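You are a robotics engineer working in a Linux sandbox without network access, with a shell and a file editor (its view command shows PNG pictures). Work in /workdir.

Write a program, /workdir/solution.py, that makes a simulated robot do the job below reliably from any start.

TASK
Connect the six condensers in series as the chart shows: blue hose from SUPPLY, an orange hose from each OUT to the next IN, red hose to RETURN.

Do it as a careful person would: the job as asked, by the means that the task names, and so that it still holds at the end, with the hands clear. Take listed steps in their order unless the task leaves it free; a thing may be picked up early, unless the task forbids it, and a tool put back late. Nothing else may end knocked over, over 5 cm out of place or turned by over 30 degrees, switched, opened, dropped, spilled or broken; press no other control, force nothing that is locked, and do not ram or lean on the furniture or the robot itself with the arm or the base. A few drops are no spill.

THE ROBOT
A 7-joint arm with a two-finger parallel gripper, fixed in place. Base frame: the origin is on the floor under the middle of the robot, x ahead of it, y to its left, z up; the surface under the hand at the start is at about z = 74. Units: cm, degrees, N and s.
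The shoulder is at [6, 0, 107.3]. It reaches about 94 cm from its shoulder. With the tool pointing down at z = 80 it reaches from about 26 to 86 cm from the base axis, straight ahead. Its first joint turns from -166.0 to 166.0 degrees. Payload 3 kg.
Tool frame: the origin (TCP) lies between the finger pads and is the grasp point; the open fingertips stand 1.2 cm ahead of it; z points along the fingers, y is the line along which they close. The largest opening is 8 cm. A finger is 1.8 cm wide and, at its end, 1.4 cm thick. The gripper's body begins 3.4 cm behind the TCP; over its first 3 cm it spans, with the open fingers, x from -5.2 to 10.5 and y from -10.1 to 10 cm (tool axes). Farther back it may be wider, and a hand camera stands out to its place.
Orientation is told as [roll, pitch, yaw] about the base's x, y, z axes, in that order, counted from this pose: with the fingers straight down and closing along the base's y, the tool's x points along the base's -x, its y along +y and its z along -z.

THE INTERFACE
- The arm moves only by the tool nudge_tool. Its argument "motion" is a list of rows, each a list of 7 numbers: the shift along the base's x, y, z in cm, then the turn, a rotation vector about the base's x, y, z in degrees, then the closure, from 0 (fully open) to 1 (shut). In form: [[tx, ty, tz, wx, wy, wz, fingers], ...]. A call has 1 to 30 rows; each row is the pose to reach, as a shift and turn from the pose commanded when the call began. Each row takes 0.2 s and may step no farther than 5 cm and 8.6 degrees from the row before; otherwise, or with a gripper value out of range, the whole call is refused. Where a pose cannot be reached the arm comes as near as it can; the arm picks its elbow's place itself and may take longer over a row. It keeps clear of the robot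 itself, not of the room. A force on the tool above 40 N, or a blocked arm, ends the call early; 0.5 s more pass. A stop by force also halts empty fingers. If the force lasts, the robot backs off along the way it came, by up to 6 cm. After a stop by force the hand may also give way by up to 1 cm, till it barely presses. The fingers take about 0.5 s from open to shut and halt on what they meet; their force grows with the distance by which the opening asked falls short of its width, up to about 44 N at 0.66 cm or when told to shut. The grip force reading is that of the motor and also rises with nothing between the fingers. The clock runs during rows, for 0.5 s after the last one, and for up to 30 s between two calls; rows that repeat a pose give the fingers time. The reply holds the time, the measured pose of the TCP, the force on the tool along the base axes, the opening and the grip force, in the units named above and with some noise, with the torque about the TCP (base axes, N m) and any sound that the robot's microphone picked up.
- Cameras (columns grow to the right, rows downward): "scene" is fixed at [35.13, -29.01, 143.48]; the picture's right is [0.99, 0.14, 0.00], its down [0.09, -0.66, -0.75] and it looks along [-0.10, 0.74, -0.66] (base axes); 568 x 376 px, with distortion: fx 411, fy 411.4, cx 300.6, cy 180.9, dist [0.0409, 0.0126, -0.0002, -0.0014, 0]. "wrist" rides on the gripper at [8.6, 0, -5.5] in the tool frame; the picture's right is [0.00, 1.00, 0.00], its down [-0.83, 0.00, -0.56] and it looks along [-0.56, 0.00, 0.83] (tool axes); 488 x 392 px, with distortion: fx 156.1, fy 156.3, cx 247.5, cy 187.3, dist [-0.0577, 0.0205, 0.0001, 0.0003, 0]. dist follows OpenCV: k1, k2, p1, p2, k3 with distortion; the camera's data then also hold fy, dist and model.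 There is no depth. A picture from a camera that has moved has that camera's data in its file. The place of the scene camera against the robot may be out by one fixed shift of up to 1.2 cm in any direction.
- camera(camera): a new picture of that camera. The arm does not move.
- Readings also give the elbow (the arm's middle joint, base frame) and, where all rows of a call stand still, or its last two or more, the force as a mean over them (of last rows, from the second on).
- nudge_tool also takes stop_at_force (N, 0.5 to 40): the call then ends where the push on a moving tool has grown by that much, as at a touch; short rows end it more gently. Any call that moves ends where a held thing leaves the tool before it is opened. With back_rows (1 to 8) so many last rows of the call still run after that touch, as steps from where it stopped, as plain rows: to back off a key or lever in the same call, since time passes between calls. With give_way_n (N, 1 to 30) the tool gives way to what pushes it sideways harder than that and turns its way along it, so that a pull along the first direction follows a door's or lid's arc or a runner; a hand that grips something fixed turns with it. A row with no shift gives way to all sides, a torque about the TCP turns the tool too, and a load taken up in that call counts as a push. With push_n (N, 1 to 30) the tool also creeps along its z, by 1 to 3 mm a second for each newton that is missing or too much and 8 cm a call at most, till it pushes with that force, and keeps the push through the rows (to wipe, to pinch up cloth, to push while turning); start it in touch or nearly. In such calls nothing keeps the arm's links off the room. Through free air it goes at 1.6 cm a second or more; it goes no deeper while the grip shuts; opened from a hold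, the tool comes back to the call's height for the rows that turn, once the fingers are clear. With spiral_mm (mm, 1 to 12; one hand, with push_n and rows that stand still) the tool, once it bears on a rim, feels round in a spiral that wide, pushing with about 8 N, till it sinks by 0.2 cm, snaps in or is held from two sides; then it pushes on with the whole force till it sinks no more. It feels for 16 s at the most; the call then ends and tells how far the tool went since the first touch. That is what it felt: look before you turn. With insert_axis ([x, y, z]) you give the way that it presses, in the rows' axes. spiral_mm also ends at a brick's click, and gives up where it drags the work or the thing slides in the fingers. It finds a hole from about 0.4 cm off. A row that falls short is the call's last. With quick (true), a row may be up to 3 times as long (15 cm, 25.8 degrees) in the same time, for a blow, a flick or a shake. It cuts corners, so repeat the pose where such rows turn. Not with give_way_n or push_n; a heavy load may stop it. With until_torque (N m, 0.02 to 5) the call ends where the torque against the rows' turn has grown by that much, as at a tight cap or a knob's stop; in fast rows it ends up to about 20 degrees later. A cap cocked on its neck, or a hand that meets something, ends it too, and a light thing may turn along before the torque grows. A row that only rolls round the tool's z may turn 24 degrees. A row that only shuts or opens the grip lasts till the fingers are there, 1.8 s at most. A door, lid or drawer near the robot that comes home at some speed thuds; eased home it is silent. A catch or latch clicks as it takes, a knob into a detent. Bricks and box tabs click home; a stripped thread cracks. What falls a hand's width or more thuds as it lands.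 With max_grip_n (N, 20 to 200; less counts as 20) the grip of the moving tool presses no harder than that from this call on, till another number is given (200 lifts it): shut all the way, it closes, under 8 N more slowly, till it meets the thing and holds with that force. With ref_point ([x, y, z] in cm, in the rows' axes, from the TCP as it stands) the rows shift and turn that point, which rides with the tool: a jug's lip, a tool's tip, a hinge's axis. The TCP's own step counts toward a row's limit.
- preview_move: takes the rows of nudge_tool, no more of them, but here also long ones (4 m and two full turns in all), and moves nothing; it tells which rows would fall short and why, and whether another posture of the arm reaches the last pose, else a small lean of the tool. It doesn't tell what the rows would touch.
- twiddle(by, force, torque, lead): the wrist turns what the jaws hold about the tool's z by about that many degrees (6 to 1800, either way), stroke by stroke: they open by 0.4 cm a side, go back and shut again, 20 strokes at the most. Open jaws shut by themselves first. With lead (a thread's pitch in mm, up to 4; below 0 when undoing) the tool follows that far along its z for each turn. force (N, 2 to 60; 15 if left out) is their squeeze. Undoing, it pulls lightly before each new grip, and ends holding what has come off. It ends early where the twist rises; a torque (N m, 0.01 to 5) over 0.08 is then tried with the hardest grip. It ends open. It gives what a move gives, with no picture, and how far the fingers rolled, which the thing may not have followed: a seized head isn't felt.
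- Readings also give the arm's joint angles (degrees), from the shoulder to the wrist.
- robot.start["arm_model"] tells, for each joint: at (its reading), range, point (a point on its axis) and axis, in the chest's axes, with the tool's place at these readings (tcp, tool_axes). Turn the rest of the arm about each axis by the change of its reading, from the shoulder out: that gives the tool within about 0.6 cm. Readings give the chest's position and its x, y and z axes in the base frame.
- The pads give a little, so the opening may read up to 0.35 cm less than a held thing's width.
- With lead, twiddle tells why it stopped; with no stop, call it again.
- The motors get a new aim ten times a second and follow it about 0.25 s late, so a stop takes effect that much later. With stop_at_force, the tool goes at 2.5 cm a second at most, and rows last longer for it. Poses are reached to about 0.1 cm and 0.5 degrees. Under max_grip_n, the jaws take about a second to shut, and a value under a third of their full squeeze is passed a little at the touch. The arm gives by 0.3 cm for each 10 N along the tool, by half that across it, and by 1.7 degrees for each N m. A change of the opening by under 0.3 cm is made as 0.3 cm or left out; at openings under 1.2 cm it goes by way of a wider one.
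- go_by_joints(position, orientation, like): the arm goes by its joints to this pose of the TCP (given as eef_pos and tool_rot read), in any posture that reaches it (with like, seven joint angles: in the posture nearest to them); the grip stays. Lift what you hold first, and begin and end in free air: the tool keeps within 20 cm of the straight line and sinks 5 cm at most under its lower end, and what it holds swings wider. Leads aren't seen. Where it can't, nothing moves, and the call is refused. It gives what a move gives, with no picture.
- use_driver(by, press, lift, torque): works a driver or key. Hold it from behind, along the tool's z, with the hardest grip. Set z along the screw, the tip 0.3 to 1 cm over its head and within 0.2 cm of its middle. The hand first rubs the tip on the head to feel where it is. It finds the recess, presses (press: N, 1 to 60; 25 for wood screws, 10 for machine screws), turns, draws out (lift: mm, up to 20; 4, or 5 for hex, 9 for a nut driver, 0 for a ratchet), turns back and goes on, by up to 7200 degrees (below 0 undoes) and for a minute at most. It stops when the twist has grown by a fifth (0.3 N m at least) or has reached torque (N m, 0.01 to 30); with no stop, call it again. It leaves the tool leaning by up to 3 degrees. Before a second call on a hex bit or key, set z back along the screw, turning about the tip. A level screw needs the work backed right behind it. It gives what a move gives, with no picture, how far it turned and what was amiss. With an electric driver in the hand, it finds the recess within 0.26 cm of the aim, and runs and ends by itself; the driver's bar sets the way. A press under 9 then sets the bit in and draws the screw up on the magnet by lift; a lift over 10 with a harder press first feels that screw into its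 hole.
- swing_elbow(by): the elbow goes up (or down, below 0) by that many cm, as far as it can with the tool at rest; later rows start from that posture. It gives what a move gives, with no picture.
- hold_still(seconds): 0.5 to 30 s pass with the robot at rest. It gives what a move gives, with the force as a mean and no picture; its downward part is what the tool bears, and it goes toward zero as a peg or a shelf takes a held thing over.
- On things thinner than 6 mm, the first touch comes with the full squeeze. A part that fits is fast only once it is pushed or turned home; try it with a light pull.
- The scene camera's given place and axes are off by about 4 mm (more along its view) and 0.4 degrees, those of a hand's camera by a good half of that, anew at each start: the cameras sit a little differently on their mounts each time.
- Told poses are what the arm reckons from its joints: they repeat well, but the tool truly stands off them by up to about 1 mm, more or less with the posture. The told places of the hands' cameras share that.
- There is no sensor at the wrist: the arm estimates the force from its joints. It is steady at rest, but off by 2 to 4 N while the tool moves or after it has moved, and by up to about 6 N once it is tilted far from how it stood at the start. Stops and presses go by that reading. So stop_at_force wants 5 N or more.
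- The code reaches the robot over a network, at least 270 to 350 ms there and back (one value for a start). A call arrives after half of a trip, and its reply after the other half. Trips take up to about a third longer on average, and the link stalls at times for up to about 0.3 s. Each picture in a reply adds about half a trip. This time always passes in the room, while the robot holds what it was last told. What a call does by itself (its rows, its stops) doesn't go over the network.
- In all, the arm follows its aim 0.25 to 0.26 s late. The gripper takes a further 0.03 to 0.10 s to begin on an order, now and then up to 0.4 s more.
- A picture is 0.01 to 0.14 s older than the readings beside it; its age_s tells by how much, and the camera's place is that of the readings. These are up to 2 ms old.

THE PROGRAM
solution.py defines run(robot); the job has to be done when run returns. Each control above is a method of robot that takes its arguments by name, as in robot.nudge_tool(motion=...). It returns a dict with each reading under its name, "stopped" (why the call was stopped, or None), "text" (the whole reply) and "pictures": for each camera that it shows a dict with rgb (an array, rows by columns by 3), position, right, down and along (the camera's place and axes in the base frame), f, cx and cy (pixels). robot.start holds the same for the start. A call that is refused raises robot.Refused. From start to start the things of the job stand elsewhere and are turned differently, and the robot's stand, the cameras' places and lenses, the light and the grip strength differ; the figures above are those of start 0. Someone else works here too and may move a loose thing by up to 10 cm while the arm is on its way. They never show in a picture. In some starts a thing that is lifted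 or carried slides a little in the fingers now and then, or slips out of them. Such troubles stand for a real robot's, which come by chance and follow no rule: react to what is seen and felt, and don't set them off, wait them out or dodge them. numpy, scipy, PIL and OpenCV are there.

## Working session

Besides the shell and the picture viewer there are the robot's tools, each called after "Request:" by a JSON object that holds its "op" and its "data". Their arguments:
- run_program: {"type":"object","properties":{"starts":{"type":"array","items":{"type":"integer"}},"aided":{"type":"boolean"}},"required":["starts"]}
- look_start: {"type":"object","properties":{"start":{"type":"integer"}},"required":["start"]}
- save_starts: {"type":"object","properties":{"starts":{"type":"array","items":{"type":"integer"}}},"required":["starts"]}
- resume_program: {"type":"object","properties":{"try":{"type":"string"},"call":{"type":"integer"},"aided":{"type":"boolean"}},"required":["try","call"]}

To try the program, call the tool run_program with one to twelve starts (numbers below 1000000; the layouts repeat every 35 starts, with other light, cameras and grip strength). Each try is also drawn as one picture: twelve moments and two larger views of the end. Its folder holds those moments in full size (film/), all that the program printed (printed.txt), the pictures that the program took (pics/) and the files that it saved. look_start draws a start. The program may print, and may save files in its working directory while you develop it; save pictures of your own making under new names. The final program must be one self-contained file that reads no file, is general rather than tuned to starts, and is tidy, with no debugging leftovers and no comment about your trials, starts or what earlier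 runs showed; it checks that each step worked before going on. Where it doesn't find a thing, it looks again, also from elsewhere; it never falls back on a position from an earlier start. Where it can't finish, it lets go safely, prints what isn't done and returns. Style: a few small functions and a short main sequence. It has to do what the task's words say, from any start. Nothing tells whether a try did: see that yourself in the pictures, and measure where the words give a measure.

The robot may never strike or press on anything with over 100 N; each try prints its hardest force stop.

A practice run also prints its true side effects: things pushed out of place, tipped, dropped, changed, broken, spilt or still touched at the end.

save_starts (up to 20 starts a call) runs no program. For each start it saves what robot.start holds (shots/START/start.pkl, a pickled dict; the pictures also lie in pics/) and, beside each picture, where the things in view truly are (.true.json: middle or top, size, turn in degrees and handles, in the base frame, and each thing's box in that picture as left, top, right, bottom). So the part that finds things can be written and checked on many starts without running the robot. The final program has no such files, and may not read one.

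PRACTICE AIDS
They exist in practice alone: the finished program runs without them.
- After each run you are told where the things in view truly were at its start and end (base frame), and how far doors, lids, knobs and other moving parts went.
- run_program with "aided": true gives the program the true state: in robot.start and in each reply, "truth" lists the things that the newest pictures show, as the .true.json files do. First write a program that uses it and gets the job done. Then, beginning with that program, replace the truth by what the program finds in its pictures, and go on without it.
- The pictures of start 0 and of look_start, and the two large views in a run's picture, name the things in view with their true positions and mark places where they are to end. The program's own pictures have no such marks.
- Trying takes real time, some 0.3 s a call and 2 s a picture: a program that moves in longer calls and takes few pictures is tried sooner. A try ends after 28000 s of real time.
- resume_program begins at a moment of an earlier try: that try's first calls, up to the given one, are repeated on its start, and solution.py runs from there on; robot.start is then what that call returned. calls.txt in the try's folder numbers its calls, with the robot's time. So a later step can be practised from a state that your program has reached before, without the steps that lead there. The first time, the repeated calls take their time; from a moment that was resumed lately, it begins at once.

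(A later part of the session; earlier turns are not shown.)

View /workdir/v/a.png

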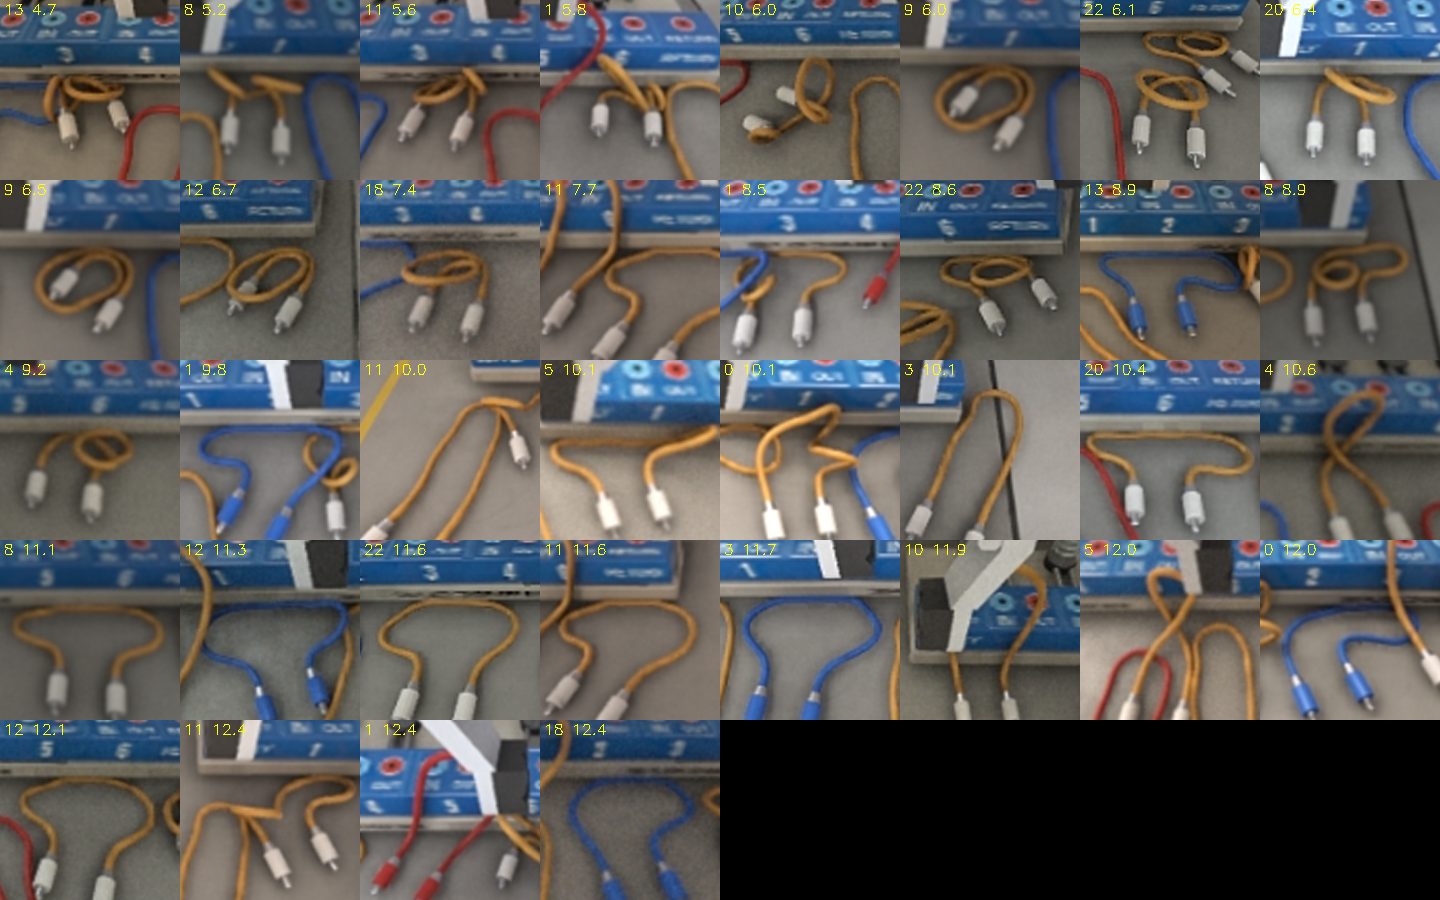

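```bash
cd /workdir && wc -l src/*.py && cat src/a_core.py src/b_arm.py
```

```text
  203 src/a_core.py
  102 src/b_arm.py
  269 src/c_see.py
  120 src/d_plan.py
  399 src/e_act.py
   30 src/z_debug.py
 1123 total
"""Connect six condensers in series: blue hose, five orange hoses, red hose."""
from collections import namedtuple
from itertools import combinations, product

import cv2
import numpy as np
from scipy.optimize import least_squares
from scipy.spatial import cKDTree
from scipy.spatial.transform import Rotation

UP = np.array([0.0, 0.0, 1.0])
TOOL_DOWN = np.diag([-1.0, 1.0, -1.0])
TABLE = 74.0
PORT_HEIGHT = 4.8
PORTS = np.array([0] + [4.7 + 7 * k + d for k in range(6) for d in (0, 3.2)] + [47.6])
HOSE_LENGTH, STEP = 29.6, 0.78
LYING = 0.65 - PORT_HEIGHT
MANIFOLD = np.array([[-3, -3.1, -PORT_HEIGHT], [50.7, 2, 0]])
# Boxes that the hand keeps out of: manifold, table, base plate, condenser rack, chart, the neighbours' things.
SOLIDS = np.array([MANIFOLD, [[-99, -99, -99], [99, 99, -PORT_HEIGHT]], [[-3.5, -3.6, -9], [51.2, 12, -2.9]],
                   [[-3, 6, -9], [51, 14, 9.8]], [[-9, 16, -9], [60, 40, 35]],
                   [[-99, -24, -9], [-13.5, 0, -0.6]], [[-99, -30, -9], [-21, 40, 6]], [[73, -12, -9], [99, 40, 12]]])
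POSTS = np.array([[[-0.6, -0.3, 0], [48.2, 0.3, 2.5]]])
TILTS = [44, 48, 51, 54, 38]
# Places at which to feel for a port, around the expected one.
POKES = np.array([(0, 0), (0, -0.3), (0, 0.3), (0.15, 0), (0, 0.6), (0, -0.6), (0, 0.9), (0, 1.2), (0, -0.9), (-0.3, 0)])
ORANGE, RED, BLUE, WHITE, CLEAR = range(5)
HUES = {ORANGE: (61, 17), RED: (4, 22), BLUE: (-124, 18)}

# Points on a coupling: distance from the sleeve's middle toward the tip, radius, degrees from the camera's side.
FACES = np.array([(s, 0.65, a) for s in (-0.75, 0, 0.75) for a in (-42, 0, 42)] + [(-1.55, 0.42, 0), (-2.3, 0.3, 0), (-2.8, 0, 0)])
SIDES = np.array([(s, r, a) for s, r in ((-0.8, 0.65), (-0.3, 0.65), (0.3, 0.65), (0.8, 0.65), (-1.55, 0.42), (1.6, 0.22), (-2.3, 0.3))
                  for a in (-90, 90)])
RIMS = np.array([(s, 0.65, a) for s in (1.1, -1.1) for a in (-50, 50)] + [(-1.9, 0.3, 0)])
SLEEVE = np.array([(s, 0.62, a) for a in (-35, 0, 35) for s in np.linspace(-0.8, 0.8, 5)])
CUE_WEIGHTS = np.r_[[1] * 9, 2, 2, 1.5, [1] * 8, [0.5] * 6, [1.5] * 5]
# Its exact outline: flanks (distance, offset across), steps (the same, outer and inner radius), the round tip.
FLANKS = np.array([(s, side * r) for side in (-1, 1) for s, r in (
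    (-1.7, 0.41), (-1.37, 0.46), (-0.8, 0.605), (-0.4, 0.605), (0.3, 0.605), (0.6, 0.605), (0.9, 0.605), (1.35, 0.27), (1.65, 0.27))])
STEPS = np.array([(s, side * x, outer, inner) for side in (-1, 1) for s, outer, inner, offsets in (
    (1.07, 0.605, 0.27, (0.08, 0.4, 0.5)), (-1.07, 0.605, 0.5, (0.11, 0.33, 0.54)), (-1.93, 0.37, 0.3, (0.07, 0.2))) for x in offsets])
TIP = np.array([(np.sin(a), np.cos(a)) for a in np.radians([-45, -15, 15, 45])])

Coupling = namedtuple("Coupling", "colour centre axis score")
Hose = namedtuple("Hose", "colour ends line")
Grasp = namedtuple("Grasp", "cost point frame way opening on_table")


def unit(v):
    v = np.asarray(v, float)
    return v / np.maximum(np.linalg.norm(v, axis=-1, keepdims=True), 1e-9)


def ramp(x, zero, one):
    return np.clip((x - zero) / (one - zero), 0, 1)


def turn(axis, degrees):
    return Rotation.from_rotvec(unit(axis) * degrees, degrees=True).as_matrix()


def angle(a, b):
    return np.degrees(np.arccos(np.clip(np.sum(unit(a) * unit(b), -1), -1, 1)))


class Bench:
    """The manifold's frame: x along the ports from SUPPLY, y toward the condensers, z up from their faces."""

    def __init__(self, origin, yaw):
        self.origin, self.yaw, self.axes = np.array(origin, float), yaw, turn(UP, yaw)

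    def to_base(self, points):
        return np.asarray(points) @ self.axes.T + self.origin

    def from_base(self, points):
        return (np.asarray(points) - self.origin) @ self.axes


class View:
    """A picture with its camera; `mount` corrects the told place, `bench` sets the frame."""

    def __init__(self, picture, bench=None, mount=np.zeros(6)):
        self.picture = picture
        self.rgb = cv2.GaussianBlur(picture["rgb"].astype(np.float32), (0, 0), 0.5)
        self.log = np.log(picture["rgb"].astype(np.float32) + 10)
        tint = self.log[:300] - self.log[:300].mean(2, keepdims=True)
        self.log -= np.median(tint.reshape(-1, 3), 0)
        self.place(bench, mount)
        r, g, b = cv2.split(cv2.GaussianBlur(self.log, (0, 0), 0.5))
        hue, strength = np.degrees(np.arctan2(g - b, r - g)), np.hypot(g - b, r - g)
        paints = [ramp(strength, 0.2, 0.55) * ramp(abs(hue - mid), span, span - 7) for mid, span in HUES.values()]
        white = ramp(strength, 0.35, 0.15) * ramp(g - np.median(g[:300]), -0.7, -0.1)
        self.paint = np.dstack(paints + [white, np.ones_like(g)]).astype(np.float32)

    def hide_hand(self, at, frame, gap):
        """Mark the part of the picture that the gripper covers."""
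        clear = np.ones(self.log.shape[:2], np.uint8)
        parts = [[(x, y, z) for x in (-3, 2.7) for y in (-10, -5, 0, 5, 10) for z in (-3.4, -4)]]
        for side in (-1, 1):
            parts.append([(x, side * (gap / 2 + y), z) for x in (-1.05, 1.05)
                          for y, z in ((-0.1, 1.3), (1.5, 1.3), (0.3, -3.4), (2.9, -2), (2.9, -3.4))])
        for part in parts:
            cv2.fillConvexPoly(clear, cv2.convexHull(self.pixels(at + np.array(part) @ frame.T).astype(np.int32)), 0)
        self.paint *= clear[..., None]
        return self

    def place(self, bench, mount):
        told = np.array([self.picture[k] for k in ("right", "down", "along")], float)
        self.axes = Rotation.from_rotvec(mount[3:], degrees=True).as_matrix() @ told
        self.eye = self.picture["position"] + mount[:3] @ told
        if bench is not None:
            self.axes, self.eye = self.axes @ bench.axes, bench.from_base(self.eye)
        return self

    def pixels(self, points):
        p = self.picture
        k1, k2, p1, p2, k3 = p.get("dist", np.zeros(5))
        c = ((points - self.eye) @ self.axes.T).astype(points.dtype)
        depth = np.maximum(c[..., 2], 0.3 * np.hypot(c[..., 0], c[..., 1]) + 1e-6)
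        x, y = c[..., 0] / depth, c[..., 1] / depth
        r = x * x + y * y
        gain = 1 + r * (k1 + r * (k2 + r * k3))
        return np.stack([p["f"] * (x * gain + 2 * p1 * x * y + p2 * (r + 2 * x * x)) + p["cx"],
                         p.get("fy", p["f"]) * (y * gain + p1 * (r + 2 * y * y) + 2 * p2 * x * y) + p["cy"]], -1)

    def sample(self, image, points):
        """The image's values where the points show; zero outside the picture."""
        at = self.pixels(points).astype(np.float32).reshape(-1, 2)
        rows = np.pad(at, ((0, 1024 - len(at) % 1024), (0, 0))).reshape(-1, 1024, 2)
        got = cv2.remap(image, rows, None, cv2.INTER_LINEAR)
        return got.reshape(-1, *image.shape[2:])[:len(at)].reshape(*points.shape[:-1], *image.shape[2:])


def plane(xs, ys, z):
    x, y = np.meshgrid(xs, ys)
    return np.dstack([x, y, np.full(x.shape, float(z))])


def find_manifold(pictures):
    """Rough frame of the blue bar with its seven red ports, or None."""
    cells = np.arange(-100, 100, 0.4)
    top = plane(cells, cells, TABLE + PORT_HEIGHT)
    blue = red = 0
    for view in map(View, pictures):
        r, g, b = cv2.split(view.log)
        bluish = view.sample(np.clip((b - r) / 0.5, 0, 1), top)
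        warm = view.sample(r - g, top)
        spots = cv2.GaussianBlur(warm, (0, 0), 1.2) - cv2.GaussianBlur(warm, (0, 0), 4)
        blue, red = np.maximum(blue, bluish), red + np.clip(spots / 0.3, -1, 1) * cv2.blur(bluish, (11, 11))
    x, y = np.meshgrid(*[np.arange(-75, 76) * 0.4] * 2)
    best = (0.0, None)
    for yaw in np.arange(-180, 180, 1.5):
        along, back = turn(UP, yaw).T[:2]
        u, n = x * along[0] + y * along[1], x * back[0] + y * back[1]
        bar = (abs(u) < 26.8) & (abs(n + 0.6) < 2.5)
        rim = (abs(u) < 30) & (abs(n + 0.6) < 7) & ~bar
        dots = np.hypot(abs(u[..., None] + PORTS[-1] / 2 - PORTS[[2, 4, 6, 8, 10, 12, 13]]).min(-1), n) < 0.6
        score = np.maximum(cv2.filter2D(blue, -1, bar / bar.sum() - rim / rim.sum()), 0)
        score *= cv2.filter2D(red, -1, dots / dots.sum()) * (top @ back > 30) * (np.hypot(*top.T[:2]).T < 95)
        at = np.unravel_index(score.argmax(), score.shape)
        if score[at] > best[0]:
            best = (score[at], Bench(top[at] - PORTS[-1] / 2 * along, yaw))
    note('manifold score', best[0])  # DEBUG
    return best[1] if best[0] > 0.05 else None


def spot_port(view, port, reach):
    """The pixel at which a port's ring shows, sought within `reach` of its expected place, or None."""
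    step = 0.05
    ring = np.hypot(*np.meshgrid(*[np.arange(-27, 28) * step] * 2))
    pattern = (ring < 1.06) * (1.0 if port % 2 == 0 and port or port == 13 else 0.6)
    pattern[(ring > 0.92) & (ring < 1.06)], pattern[ring < 0.28] = 1.1, 0
    cells = np.arange(-27 - int(reach / step), 28 + int(reach / step)) * step
    patch = view.sample(view.picture["rgb"][..., 0].astype(np.float32), plane(PORTS[port] + cells, cells, 0))
    match = cv2.matchTemplate(patch, cv2.GaussianBlur(pattern.astype(np.float32), (0, 0), 1.6), cv2.TM_CCOEFF_NORMED)
    i, j = np.unravel_index(match.argmax(), match.shape)
    if match[i, j] < 0.8 or patch.min() == 0 or not (0 < i < len(match) - 1 and 0 < j < len(match) - 1):
        return None
    peak = [(m[0] - m[2]) / (2 * (m[0] - 2 * m[1] + m[2]) - 1e-9) for m in (match[i, j - 1:j + 2], match[i - 1:i + 2, j])]
    return view.pixels(np.array([PORTS[port] + cells[j + 27] + peak[0] * step, cells[i + 27] + peak[1] * step, 0]))


def calibrate(views, bench):
    """Fit the manifold's frame and the wrist camera's true mount to the port rings in all views."""
    x = np.r_[bench.origin, bench.yaw, np.zeros(6)]
    for reach in (1.5, 0.6, 0.3):
        seen = []
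        for view in views:
            view.place(Bench(x[:3], x[3]), x[4:])
            spots = {k: spot_port(view, k, reach) for k in range(14) if np.linalg.norm([PORTS[k], 0, 0] - view.eye) < 30}
            spots = {k: s for k, s in spots.items() if s is not None}
            if spots:
                seen.append((view, np.outer(PORTS[list(spots)], [1, 0, 0]), np.array(list(spots.values()))))
        if sum(len(s[1]) for s in seen) < 2 * len(views):
            return None

        def misfit(x):
            errors = [(v.place(Bench(x[:3], x[3]), x[4:]).pixels(p) - s).ravel() for v, p, s in seen]
            return np.concatenate(errors + [x[4:] / 0.25 * 0.3])

        x = least_squares(misfit, x, loss="soft_l1", f_scale=0.5).x
    note('calib', [len(s[1]) for s in seen], x.round(3).tolist(), 'rms', np.sqrt(np.mean(misfit(x)[:-6] ** 2)).round(3))  # DEBUG
    return Bench(x[:3], x[3]), x[4:]


def hand_frame(pitch, yaw=0.0):
    """Tool axes in the bench frame, camera on the robot's side; pitch > 0 points the fingers away from the robot."""
    return turn(UP, yaw) @ turn([1, 0, 0], pitch) @ np.array([[0.0, -1, 0], [-1, 0, 0], [0, 0, -1]])


class Arm:
    """The robot, driven in the bench frame."""

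    def __init__(self, robot, bench):
        self.robot, self.bench, self.mount, self.reply = robot, bench, np.zeros(6), robot.start
        self.opening, self.held, self.clicks, self.pops = robot.start["finger_gap"], None, 0, 0

    @property
    def at(self):
        return self.bench.from_base(self.reply["eef_pos"])

    @property
    def frame(self):
        return self.bench.axes.T @ Rotation.from_euler("xyz", self.reply["tool_rot"], degrees=True).as_matrix() @ TOOL_DOWN

    @property
    def gap(self):
        return self.reply["finger_gap"]

    def rows(self, start, poses):
        grip = float(np.clip(1 - self.opening / 8, 0, 1))
        return [[*map(float, self.bench.axes @ (p - start[0])),
                 *map(float, self.bench.axes @ Rotation.from_matrix(r @ start[1].T).as_rotvec(degrees=True)), grip] for p, r in poses]

    def go(self, *stops, opening=None, step=3.5, rest=0, **options):
        """Move through stops, each a point or a (point, frame) pair; True if nothing stopped the move."""
        self.opening = self.opening if opening is None else opening
        path = [(self.at, self.frame)]
        for stop in stops or [self.at]:
            (p0, r0), (p1, r1) = path[-1], stop if isinstance(stop, tuple) else (stop, path[-1][1])
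            spin = Rotation.from_matrix(r1 @ r0.T).as_rotvec()
            count = int(max(np.linalg.norm(p1 - p0) / step, np.degrees(np.linalg.norm(spin)) / 7.5)) + 1
            path += [(p0 + (p1 - p0) * s, Rotation.from_rotvec(spin * s).as_matrix() @ r0)
                     for s in np.arange(1, count + 1) / count]
        path += path[-1:] * rest
        for first in range(0, len(path) - 1, 30):
            self.reply = self.robot.nudge_tool(motion=self.rows(path[first], path[first + 1:first + 31]), **options)
            self.listen(self.reply)
            trace(self, path[-1])  # DEBUG
            if self.reply["stopped"]:
                return False
        return True

    def grip(self):
        """Shut the fingers gently, and squeeze only if what they meet is as wide as a coupling; True if it is."""
        self.go(opening=0, max_grip_n=20)
        if 0.9 < self.gap < 1.45:
            self.go(max_grip_n=200)
        return 0.9 < self.gap < 1.35

    def listen(self, reply):
        """Count the clicks of couplings that go home and the pops of those that come out."""
        self.clicks += str(reply.get("heard")).count("snap")
        self.pops += str(reply.get("heard")).count("pop")

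    def reaches(self, *poses):
        reply = self.robot.preview_move(motion=self.rows((self.at, self.frame), poses))
        note('short', reply['text'][:150]) if "would fall short" in reply else None  # DEBUG
        return "would fall short" not in reply

    def travel(self, point, frame, **options):
        """Go to a pose by way of the free air in front of the manifold."""
        point = np.array(point, float)
        lane = [np.array([p[0], min(p[1], -13), max(p[2], 12)]) for p in (self.at, point)]
        if np.linalg.norm(point - self.at) < 12 and angle(frame[:, 2], self.frame[:, 2]) < 40:
            return self.go((point, frame), **options)
        return self.go(lane[0], (lane[1], frame), point, **options)

    def lower_elbow(self):
        """Swing the elbow out to the side, where the wrist can tilt far enough over the near ports."""
        point = self.bench.to_base([24, -14, 16])
        bearing = np.degrees(np.arctan2(point[1], point[0] - 6))
        side = 1 if bearing < 30 else -1
        self.travel([24, -14, 16], hand_frame(0))
        turned = Rotation.from_matrix(self.bench.axes @ hand_frame(0) @ TOOL_DOWN).as_euler("xyz", degrees=True)
        for share in (0.5, 1.0):
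            swing = side * share
            like = [bearing + 85 * swing, 62 * share, -85 * swing, 125, 68 * swing, 70, bearing - self.bench.yaw - 90 - 42 * swing]
            try:
                self.reply = self.robot.go_by_joints(position=point.tolist(), orientation=turned.tolist(), like=like)
            except self.robot.Refused as e:
                note('refused', e)  # DEBUG
                continue
            trace(self, (self.at, self.frame))  # DEBUG

    def look(self, hide_hand=True):
        shot = self.robot.camera(camera="wrist")
        self.listen(shot)
        keep(self, shot)  # DEBUG
        view = View(shot["pictures"]["wrist"], self.bench, self.mount)
        return view.hide_hand(self.at, self.frame, self.gap) if hide_hand else view

    def look_from(self, point, frame, **options):
        self.go((np.array(point, float), frame), rest=1, **options)
        return self.look()
```

```bash
cd /workdir && cat src/c_see.py
```

```text
def directions(count):
    """Unit vectors spread evenly over the sphere."""
    k = np.arange(count) + 0.5
    z, spin = 1 - 2 * k / count, k * np.pi * (3 - 5 ** 0.5)
    return np.c_[np.sqrt(1 - z * z) * np.cos(spin), np.sqrt(1 - z * z) * np.sin(spin), z]


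def behind_manifold(points, eye):
    """Whether the manifold's body hides the points from the eye."""
    ends = (MANIFOLD[:, None] + [[[0.1]], [[-0.1]]] - eye) / (points.reshape(-1, 3) - eye + 1e-9)
    enter, leave = ends.min(0).max(1), ends.max(0).min(1)
    return ((enter < leave) & (enter < 1) & (leave > 0)).reshape(points.shape[:-1])


def hose_likeness(views, colour, points):
    """0..1: how well the points show the hose's colour in all views that see them."""
    total = seen = 0
    for view in views:
        paint = view.sample(view.paint[..., [colour, CLEAR]], points)
        weight = paint[..., 1] * ~behind_manifold(points, view.eye)
        total, seen = total + weight * np.log(0.08 + 0.92 * paint[..., 0]), seen + weight
    return np.exp((total + np.log(0.1) * np.maximum(2 - seen, 0)) / np.maximum(seen, 2))


def coupling_score(views, colour, centres, axes, blur):
    """0..1: how well couplings at these poses match the views, by their colours and outlines."""
    total = seen = 0
    for view in views:
        sight = unit(view.eye - centres)
        facing = np.sum(sight * axes, 1, keepdims=True)
        across = unit(np.cross(axes, sight))
        toward, upward = np.cross(across, axes), np.cross(sight, across)

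        def at(rows, flip=1):
            s, r, a = rows[:, 0], rows[:, 1], np.radians(rows[:, 2])
            return (centres[:, None] + s[:, None] * axes[:, None] + (r * np.sin(a))[:, None] * across[:, None]
                    + (r * np.cos(a) * flip)[..., None] * toward[:, None])

        def contrast(points, normal):
            step = view.sample(view.log, points + blur * normal[:, None]) - view.sample(view.log, points - blur * normal[:, None])
            return np.tanh(np.linalg.norm(step, axis=-1) / 0.7)

        paint = view.sample(view.paint, at(FACES))
        sleeve = paint[:, :9, WHITE if colour == ORANGE else colour]
        side, rim = contrast(at(SIDES), across), contrast(at(RIMS, np.where(facing * RIMS[:, 0] > 0, -1, 1)), upward)
        cues = np.c_[sleeve, 1 - paint[:, 9, :3].sum(1).clip(0, 1), paint[:, 10:, colour], side, rim]
        rough = view.sample(view.log, at(SLEEVE)).reshape(-1, 3, 5, 3).std(2).mean((1, 2))
        match = np.log(0.05 + 0.95 * cues) @ CUE_WEIGHTS / CUE_WEIGHTS.sum() - 0.5 / blur * np.clip(rough - 0.03, 0, 0.2)
        weight = paint[..., CLEAR].min(1) * ~behind_manifold(centres, view.eye) * (1.05 - facing[:, 0] ** 2)
        weight *= np.minimum(20 / np.linalg.norm(view.eye - centres, axis=1), 2) ** 2
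        total, seen = total + weight * match, seen + weight
    return np.exp((total + np.log(0.1) * 0.1) / (seen + 0.1))


def outline_score(views, centres, axes, blur):
    """How sharp the views' edges are along the outlines of couplings at these poses; `blur` is in pixels."""
    total = seen = 0
    for view in views:
        sight = view.eye - centres
        distance = np.linalg.norm(sight, axis=1)
        across = unit(np.cross(axes, sight))
        toward, upward = np.cross(across, axes), unit(np.cross(sight, across))
        s, x, outer, inner = STEPS.T
        shown = (np.sum(sight * axes, 1, keepdims=True) - s) * s > 0
        front = np.sqrt(outer ** 2 - x ** 2)
        depth = np.where(shown, np.where(abs(x) < inner, np.sqrt(abs(inner ** 2 - x ** 2)), -front), front)
        tip = TIP[:, :1] * across[:, None] + TIP[:, 1:] * upward[:, None]
        plane_axes = np.stack([axes, across], 1)
        points = centres[:, None] + np.concatenate([FLANKS @ plane_axes, STEPS[:, :2] @ plane_axes + depth[..., None] * toward[:, None],
                                                    1.75 * axes[:, None] + 0.27 * tip], 1)
        normals = np.concatenate([across[:, None].repeat(len(FLANKS), 1), upward[:, None].repeat(len(STEPS), 1), tip], 1)
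        normals *= (blur * distance / view.picture["f"])[:, None, None]
        edges = np.linalg.norm(view.sample(view.rgb, points + normals) - view.sample(view.rgb, points - normals), axis=-1)
        middle = centres.mean(0, keepdims=True)
        weight = view.sample(view.paint, middle + [[-1.5], [0], [1.5]] * axes.mean(0))[:, CLEAR].min() * ~behind_manifold(middle, view.eye)[0]
        weight /= distance.mean() ** 2
        total, seen = total + weight * np.log1p(edges / 15).mean(1), seen + weight
    return total / (seen + 1e-9)


def nearest(views, point):
    """The views that show the point, without those from much farther off."""
    ranges = np.array([np.linalg.norm(view.eye - point) + 1000 * (view.sample(view.paint, point[None])[0, CLEAR] == 0) for view in views])
    return [view for view, far in zip(views, ranges) if far <= max(1.7 * ranges.min(), min(np.sort(ranges)[:4][-1], 40))]


def climb(score, guess, freedom, rounds):
    """The best-scoring pose near the guess; each row of `freedom` is a likely change of its centre and axis."""
    random = np.random.default_rng(0)
    mean, cov = np.zeros(len(freedom)), np.eye(len(freedom))
    for k in range(rounds):
        tries = random.multivariate_normal(mean, cov, 200)
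        poses = np.r_[guess.centre, guess.axis] + tries @ freedom
        scores = score(poses[:, :3], unit(poses[:, 3:]), k)
        best = tries[np.argsort(scores)[-24:]]
        mean, cov = best.mean(0), 0.25 * cov + 0.9 * np.cov(best.T)
    return Coupling(guess.colour, guess.centre + mean @ freedom[:, :3], unit(guess.axis + mean @ freedom[:, 3:]), scores.max())


def fit_coupling(views, guess, freedom=np.diag([0.3, 0.3, 0.3, 0.15, 0.15, 0.15])):
    """The pose near the guess that matches a coupling's colours best."""
    views = nearest(views, guess.centre)
    return climb(lambda centres, axes, _: coupling_score(views, guess.colour, centres, axes, 0.15), guess, freedom, 9)


def refine(views, guess, freedom=np.diag([0.15, 0.15, 0.15, 0.1, 0.1, 0.1])):
    """The pose near the guess at which the outline fits best."""
    views = nearest(views, guess.centre)
    best = climb(lambda centres, axes, k: outline_score(views, centres, axes, max(0.8, 2 - 0.4 * k)), guess, freedom, 14)
    return best._replace(score=guess.score)


def hose_cells(views, colour, low, high, likeness):
    """The points of a grid within a box at which the views show a hose of this colour."""
    grid = np.stack(np.meshgrid(*[np.arange(a, b, 0.35, dtype=np.float32) for a, b in zip(low, high)]), -1).reshape(-1, 3)
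    grid = grid[sum(view.sample(view.paint[..., colour].copy(), grid) for view in views) > 1]
    return grid[hose_likeness(views, colour, grid) > likeness]


def find_couplings(views, colour, low, high, known=(), ways=directions(120)):
    """The couplings within a box that point roughly along one of `ways`, best first, but for the known ones."""
    ends = hose_cells(views, colour, low, high, 0.4)
    ends, axes = np.repeat(ends, len(ways), 0), np.tile(ways.astype(np.float32), (len(ends), 1))
    for offset, wanted in ((-1.0, True), (0.75, False)):
        keep = (hose_likeness(views, colour, ends + offset * axes) > 0.35) == wanted
        ends, axes = ends[keep], axes[keep]
    centres = ends + 2.2 * axes
    keep = (room_clearance(centres, SOLIDS[:3]) > 0.2) & (hose_likeness(views, WHITE if colour == ORANGE else colour, centres) > 0.35)
    centres, axes = centres[keep], axes[keep]
    score = coupling_score(views, colour, centres, axes, 0.28)
    found = list(known)
    for _ in range(30):
        for end in found:
            score[(np.linalg.norm(centres - end.centre, axis=1) < 1.25) & (axes @ end.axis > 0)] = 0
        if score.max(initial=0) < 0.18:
            break
        k = score.argmax()
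        end = fit_coupling(views, Coupling(colour, centres[k], axes[k], 0))
        note('found', colour, f1(end.centre, 1), f1(end.axis, 1), f1(end.score)) if end.score > 0.42 else None  # DEBUG
        score[np.linalg.norm(centres - centres[k], axis=1) < 0.9] = 0
        if end.score > 0.48:
            found.append(refine(views, end))
    found.sort(key=lambda c: -c.score)
    return [c for k, c in enumerate(found) if c.score < 1 and all(np.linalg.norm(c.centre - o.centre) > 1.15 for o in found[:k])]


def find_strands(views, colour, low, high, known):
    """Stretches of hose within a box and away from the known points, as couplings that lie along them."""
    points, ways = hose_cells(views, colour, low, high, 0.6), directions(120)[60:]
    points = points[cKDTree(np.vstack([known, 999 * UP])).query(points)[0] > 1.6]
    fit = np.mean([hose_likeness(views, colour, points[:, None] + along * ways) for along in np.arange(-2, 2.1, 0.8)], 0)
    strands = []
    for k in np.argsort(-fit.max(1, initial=0)):
        if fit[k].max() > 0.6 and all(np.linalg.norm(points[k] - strand.centre) > 1.5 for strand in strands):
            strands.append(Coupling(colour, points[k].astype(float), ways[fit[k].argmax()], fit[k].max()))
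    return strands[:25]


def follow_hose(views, start, length):
    """Beam search along the hose from a coupling: the likeliest centre lines of this length and their scores."""
    bends = directions(300)[:30]
    lines, ways, scores = (start.centre - 1.9 * start.axis)[None, None], -start.axis[None], np.zeros(1)
    for _ in range(round(length / STEP)):
        side = unit(np.cross(ways, [0.31, 0.12, 0.94]))
        turned = (bends @ np.stack([side, np.cross(ways, side), ways], 1)).reshape(-1, 3)
        parent = np.repeat(np.arange(len(ways)), len(bends))
        points = lines[parent, -1] + STEP * turned
        total = scores[parent] + np.log(hose_likeness(views, start.colour, points)) - 3 * (1 - np.tile(bends[:, 2], len(ways)))
        total -= 3 * (points[:, 2] < -PORT_HEIGHT) + 3 * (np.linalg.norm(lines[parent, :-6] - points[:, None], axis=2) < 0.45).any(1)
        order = np.argsort(-total)
        cells = np.round(np.c_[points / 0.45, turned / 0.6])[order].astype(int) @ 1000 ** np.arange(6)
        keep = order[np.sort(np.unique(cells, return_index=True)[1])[:200]]
        lines, ways, scores = np.concatenate([lines[parent[keep]], points[keep, None]], 1), turned[keep], total[keep]
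    return lines, scores


def meet(one, other):
    """How well two traced halves of a hose meet (0 is perfect, below that worse), and their joint centre line."""
    (a, score_a), (b, score_b) = one, other
    miss = np.linalg.norm(a[:, None, -1] - b[:, -1], axis=2)
    kink = 1 + unit(a[:, -1] - a[:, -2]) @ unit(b[:, -1] - b[:, -2]).T
    fit = score_a[:, None] + score_b - 2 * miss ** 2 - 8 * kink
    m, n = np.unravel_index(fit.argmax(), fit.shape)
    return fit[m, n] * STEP / HOSE_LENGTH, np.vstack([a[m], b[n, ::-1]])


def join_ends(views, ends):
    """Hoses from couplings of one colour: two ends belong together where their halves of the hose meet."""
    halves = [follow_hose(views, end, HOSE_LENGTH / 2) for end in ends]
    pairs = [(*meet(halves[i], halves[j]), i, j) for i, j in combinations(range(len(ends)), 2)]
    hoses, single = [], set(range(len(ends)))
    for fit, line, i, j in sorted(pairs, key=lambda p: -p[0]):
        near = np.linalg.norm(ends[i].centre - ends[j].centre) < 6.5
        if (fit > (-2.5 if near else -1.0) or ends[i].colour != ORANGE) and {i, j} <= single:
            hoses.append(Hose(ends[i].colour, [ends[i], ends[j]], line))
            single -= {i, j}
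            note('pair', f1(ends[i].centre, 1), f1(ends[j].centre, 1), f1(fit))  # DEBUG
    return hoses + [Hose(ends[i].colour, [ends[i]], follow_hose(views, ends[i], HOSE_LENGTH)[0][0]) for i in single]


def free_ends(views, fixed, posts):
    """Couplings that may be the other end of the hose in port `fixed`, likeliest first."""
    first, u = seated(fixed), PORTS[fixed]
    half, ranked = follow_hose(views, first, HOSE_LENGTH / 2), []
    for ways in np.split(directions(120)[::-1], [40]):
        for end in find_couplings(views, first.colour, [u - 12, -12, -4.7], [u + 13, 6, 7], posts, ways):
            hanging = end.axis[2] < -0.55 and -3.7 < end.centre[2] < 4
            if end.score > (0.5 if hanging else 0.6) and min(np.linalg.norm(end.centre - post.centre) for post in posts) > 1.3:
                fit, _ = meet(half, follow_hose(views, end, HOSE_LENGTH / 2))
                note('candidate', f1(end.centre - [u, 0, 0], 1), f1(end.axis, 1), f1(end.score), f1(fit), hanging or fit > -0.7)  # DEBUG
                if hanging or fit > -0.7:
                    ranked.append((end.score + 0.03 * max(fit, -3), end))
        if any(end.score > 0.58 for _, end in ranked):
            break
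    return [end for _, end in sorted(ranked, key=lambda item: -item[0])]


def look_closer(view, views, target, way):
    """The coupling's pose with a close view added, or None if it is no longer there."""
    slack = np.eye(3) - 0.7 * np.outer(way, way)
    near = fit_coupling([view], target, np.kron(np.diag([0.15, 0.05]), slack))
    seen = refine([view, *views], target)
    note('close', f1(target.centre), f1(target.axis), '->', f1(seen.centre), f1(seen.axis), f1(near.centre), f1(near.score))  # DEBUG
    if near.score < min(target.score - 0.2, 0.6):
        return None
    return seen if angle(near.centre - view.eye, seen.centre - view.eye) < 2 else near


def in_hand(views, at, frame, held, trust):
    """The held coupling's pose in the tool frame, as the views show it; `trust` weighs the pose believed so far."""
    for view in views:
        view.eye, view.axes = views[-1].eye, views[-1].axes
    guess, side = held._replace(centre=at + frame @ held.centre, axis=frame @ held.axis), frame[:, 1]
    normal = np.cross(side, guess.axis)

    def score(centres, axes, k):
        off = centres - guess.centre
        surprise = np.log1p(np.c_[off @ guess.axis / 0.3, off @ normal / 0.25, axes @ normal / 0.1] ** 2).sum(1) + (off @ side / 0.2) ** 2
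        return (outline_score(views, centres, axes, max(0.8, 1.4 - 0.3 * k))
                + 0.7 * coupling_score(views, held.colour, centres, axes, 0.15) - trust * surprise)

    tries = np.array(list(product(np.arange(-1.2, 1.21, 0.1), np.arange(-0.6, 1.01, 0.2), np.radians(range(-20, 21, 5)))))
    centres, axes = guess.centre + tries[:, :2] @ [guess.axis, normal], unit(guess.axis + tries[:, 2:] * normal)
    k = score(centres, axes, 0).argmax()
    freedom = np.block([[np.array([0.12 * guess.axis, 0.2 * normal, 0.1 * side]), np.zeros((3, 3))], [np.zeros(3), 0.08 * normal]])
    best = climb(score, guess._replace(centre=centres[k], axis=axes[k]), freedom, 9)
    seen = held._replace(centre=(best.centre - at) @ frame, axis=best.axis @ frame)
    note('in hand', f1(held.centre), f1(held.axis), '->', f1(seen.centre), f1(pitch_of(seen)), len(views) + trust)  # DEBUG
    return seen


def seated(port):
    """The coupling that belongs in a port, as it stands when it has clicked home."""
    return Coupling(BLUE if port < 2 else ORANGE if port < 12 else RED, np.array([PORTS[port], 0, 1.1]), -UP, 1)


def port_state(views, port):
    """True if a coupling is seen to sit all the way down in the port, False if not, None if the views don't tell."""
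    views = nearest(views, seated(port).centre)
    fit = fit_coupling(views, seated(port), np.diag([0.06, 0.06, 0.35, 0.03, 0.03, 0]))
    fit = refine(views, fit, np.diag([0.06, 0.06, 0.15, 0.03, 0.03, 0]))
    off = fit.centre - seated(port).centre
    hole = any(spot_port(view, port, 0.3) is not None for view in views)
    note('seat', port, f1(off), hole, f1(fit.score))  # DEBUG
    if fit.score > (0.58 if hole else 0.45) and np.linalg.norm(off) < 0.3:
        return True
    return False if hole or fit.score > 0.55 and off[2] > 0.45 else None
```

```bash
cd /workdir && cat src/d_plan.py
```

```text
def hand_points(opening):
    """Points on the outside of the hand and wrist, in the tool frame."""
    fingers = [(x, side * (opening / 2 + y), z) for x in (-0.9, 0.9) for side in (-1, 1)
               for y, z in ((0, 1.2), (1.4, 1.2), (1.6, 0), (0, 0), (2.5, -3))]
    body = [(x * side, y, z) for x, z in ((2.6, -3.7), (2.9, -7), (3.2, -10)) for side in (-1, 1) for y in range(-10, 11, 2)]
    box = list(product([-5.2], (-3, 0, 3), (-4.8, -6.5, -8.3)))
    camera = [(x, y, z) for x, z in ((5, -6), (7.1, -6.2), (9.5, -5.2), (11, -7.1), (9, -8.5)) for y in (-1.3, 1.3)]
    wrist = [(r * np.cos(a), r * np.sin(a), z) for r, z in ((4.5, -11), (5, -15), (6, -20), (6, -25)) for a in np.arange(12) * np.pi / 6]
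    return np.array(fingers + body + box + camera + wrist)


def room_clearance(points, solids=SOLIDS):
    """Distance from each point to the table and what stands on it, below zero inside."""
    beyond = np.maximum(solids[:, 0] - points[..., None, :], points[..., None, :] - solids[:, 1])
    return (np.linalg.norm(np.maximum(beyond, 0), axis=-1) + np.minimum(beyond.max(-1), 0)).min(-1)


def hose_balls(hoses, own=None):
    """Hoses and their couplings as rows of x, y, z, radius and how much it matters to touch them."""
    lines = [(*point, 0.3, 0.15 if hose is own else 1) for hose in hoses for point in hose.line]
    ends = [(*(end.centre + along * end.axis), radius, 1) for hose in hoses for end in hose.ends
            for along, radius in ((-1.5, 0.42), (-0.7, 0.65), (0, 0.65), (0.7, 0.65), (1.7, 0.25))]
    return np.reshape(lines + ends, (-1, 5))


def post_balls(ports):
    """Plugged couplings with the stiff start of their hoses, as obstacles."""
    return hose_balls([Hose(post.colour, [post], post.centre + np.outer([2.5, 3.3], UP)) for post in map(seated, ports)])


def crowding(grasp, balls):
    """How deeply the fingers would run into hoses on their way in, or pinch them, plus a little for the hand's body."""
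    way = np.arange(0, 3, 0.6)[:, None, None] * grasp.way
    x, y, z = np.moveaxis((balls[:, :3] - grasp.point + way) @ grasp.frame, -1, 0)
    depth = np.minimum.reduce([0.9 - abs(x), 1.2 - z, z + 3.4, grasp.opening / 2 + 1.4 - 0.25 * np.minimum(z - 1.2, 0) - abs(y)]) + balls[:, 3]
    between = abs(y) + balls[:, 3] < grasp.opening / 2
    depth[1:][between[1:]] = -1
    pressed = (z[0] < -3.4) & (z[0] > -10) & (abs(x[0]) < 3.5) & (abs(y[0]) < 10)
    return (np.clip(depth + 0.15, 0, 1) * balls[:, 4]).max(initial=0) + 0.004 * pressed.sum()


def plan_grasps(target, balls, tilts, back=0.65, rolls=range(-90, 91, 15)):
    """Ways to take a coupling with the fingers at these angles to its axis, best first."""
    own = np.linalg.norm(np.cross(balls[:, :3] - target.centre, target.axis), axis=1) < 0.5
    balls = balls[~(own & (abs((balls[:, :3] - target.centre) @ target.axis + 0.5) < 3))]
    natural = -UP + np.array([0, 0.6, 0]) * abs(target.axis[2])
    first = unit(natural - (natural @ target.axis) * target.axis)
    grasps = []
    for roll, tilt in product(rolls, tilts):
        way = turn(target.axis, roll) @ first
        sin, cos = np.sin(np.radians(tilt)), np.cos(np.radians(tilt))
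        z, x = target.axis * cos + way * sin, target.axis * sin - way * cos
        frame, edge = np.c_[x, np.cross(z, x), z], 1.2 * sin + 0.9 * abs(cos)
        for depth in (1.2, 0.9, 0.6):
            point = target.centre - back * target.axis + (depth - edge) * way
            hand = point + hand_points(2.6) @ frame.T
            room = np.r_[room_clearance(hand[:20]), room_clearance(hand[20:], np.vstack([SOLIDS, POSTS]))]
            if room[:20].min() > -0.3 * (depth < 0.7) + 0.15 * (depth > 0.7) and room[20:].min() > 0.6:
                break
        else:
            continue
        cost = (abs(roll) / 90) ** 2 + 0.2 * (1.2 - depth) + 0.1 * tilts.index(tilt) + 0.3 * ramp(room[20:].min(), 1.5, 0.6)
        cost += ramp(angle(z, -UP), 50, 70) + ramp(abs(np.degrees(np.arctan2(frame[1, 1], -frame[0, 1]))), 40, 140)
        for opening, shift in ((2.6, 0), (2.0, 0), (2.4, -0.35), (2.4, 0.35)):
            grasp = Grasp(0, point + shift * frame[:, 1], frame, way, opening, depth < 0.7)
            grasps.append(grasp._replace(cost=cost + 0.1 * (opening < 2.5) + 4 * crowding(grasp, balls)))
    return sorted(grasps, key=lambda g: g.cost)


def left_end(hose):
    """The coupling that has its partner on its right when its tip points at the robot."""
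    if len(hose.ends) == 2 and np.cross(hose.ends[0].axis + hose.ends[1].axis, hose.ends[1].centre - hose.ends[0].centre)[2] < 0:
        return hose.ends[1]
    return hose.ends[0]


def lies_over(upper, lower):
    offsets = upper.line[:, None] - lower.line
    return ((np.linalg.norm(offsets[..., :2], axis=2) < 0.7) & (offsets[..., 2] > 0.2)).any()


def pinches(places, balls):
    """Grasps by which a hose could be carried, best first; `places` pairs a cost with a coupling or a stretch of hose."""
    found = []
    for cost, place in places:
        place = place._replace(axis=place.axis * (-1 if place.axis[1] + place.axis[2] > 0.5 else 1))
        grasps = plan_grasps(place, balls, [90, 75, 60, 45], 0, (0, -20, 20))
        found += [(grasp._replace(cost=grasp.cost + cost), place) for grasp in grasps[:1]]
    return sorted(found, key=lambda item: item[0].cost)


def handles(hose, balls):
    """Grasps by which a hose on the table could be dragged, best first, each with the place that it takes."""
    places = [(0.2 * (end is left_end(hose)), end) for end in hose.ends]
    for k in range(2, len(hose.line) - 2, 2):
        tangent = unit(hose.line[k - 1] - hose.line[k + 1])
        if abs(tangent[2]) < 0.5:
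            places.append((1.2 + 0.08 * min(k, len(hose.line) - k), Coupling(hose.colour, hose.line[k] + [0, 0, 0.3], tangent, 0)))
    return pinches(places, balls)


def free_place(hose, end, others, avoid):
    """The turn about one coupling and the shift that lay the hose where that coupling is easy to take."""
    heading = np.degrees(np.arctan2(end.axis[0], -end.axis[1]))
    shape, taken = hose_balls([hose])[:, :3] - end.centre, cKDTree(np.vstack([hose_balls(others)[:, :2], [999, 999]]))
    blue = cKDTree([other.centre[:2] for some in others for other in some.ends if other.colour == BLUE] + [[999, 999]])
    best = (np.inf,)
    for new, u, n in product(range(-45, 46, 15), np.arange(-6, 57, 1.5), (-16.5, -18, -20, -22, -24)):
        spin, goal = turn(UP, new - heading), np.array([u, n, end.centre[2]])
        points = shape @ spin.T + goal
        cost = 3 * ramp(taken.query(goal[:2])[0], 3.8, 1.5) + 0.08 * ramp(taken.query(points[:, :2])[0], 2.5, 0.5).sum()
        cost += 4 * ramp(blue.query(points[:, :2])[0].min(), 4, 1.5) + 0.3 * ramp(points[:, 1] + 3 * (points[:, 2] > -1.5), -6, -3).sum()
        cost += 0.3 * (ramp(points[:, 1], -25, -27) + ramp(abs(points[:, 0] - 26), 33, 36)).sum()
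        cost += 0.1 * abs(u - end.centre[0]) + 0.04 * (end.centre[1] - n) + 0.2 * max(n - end.centre[1], 0)
        cost += 0.004 * abs(new - heading) + 0.012 * abs(new) + sum(ramp(np.linalg.norm(goal - spot), 6, 2) for spot in avoid)
        best = min(best, (cost, new - heading, *(goal - end.centre)))
    note('free place', f1(best))  # DEBUG
    return turn(UP, best[1]), np.array(best[2:])
```

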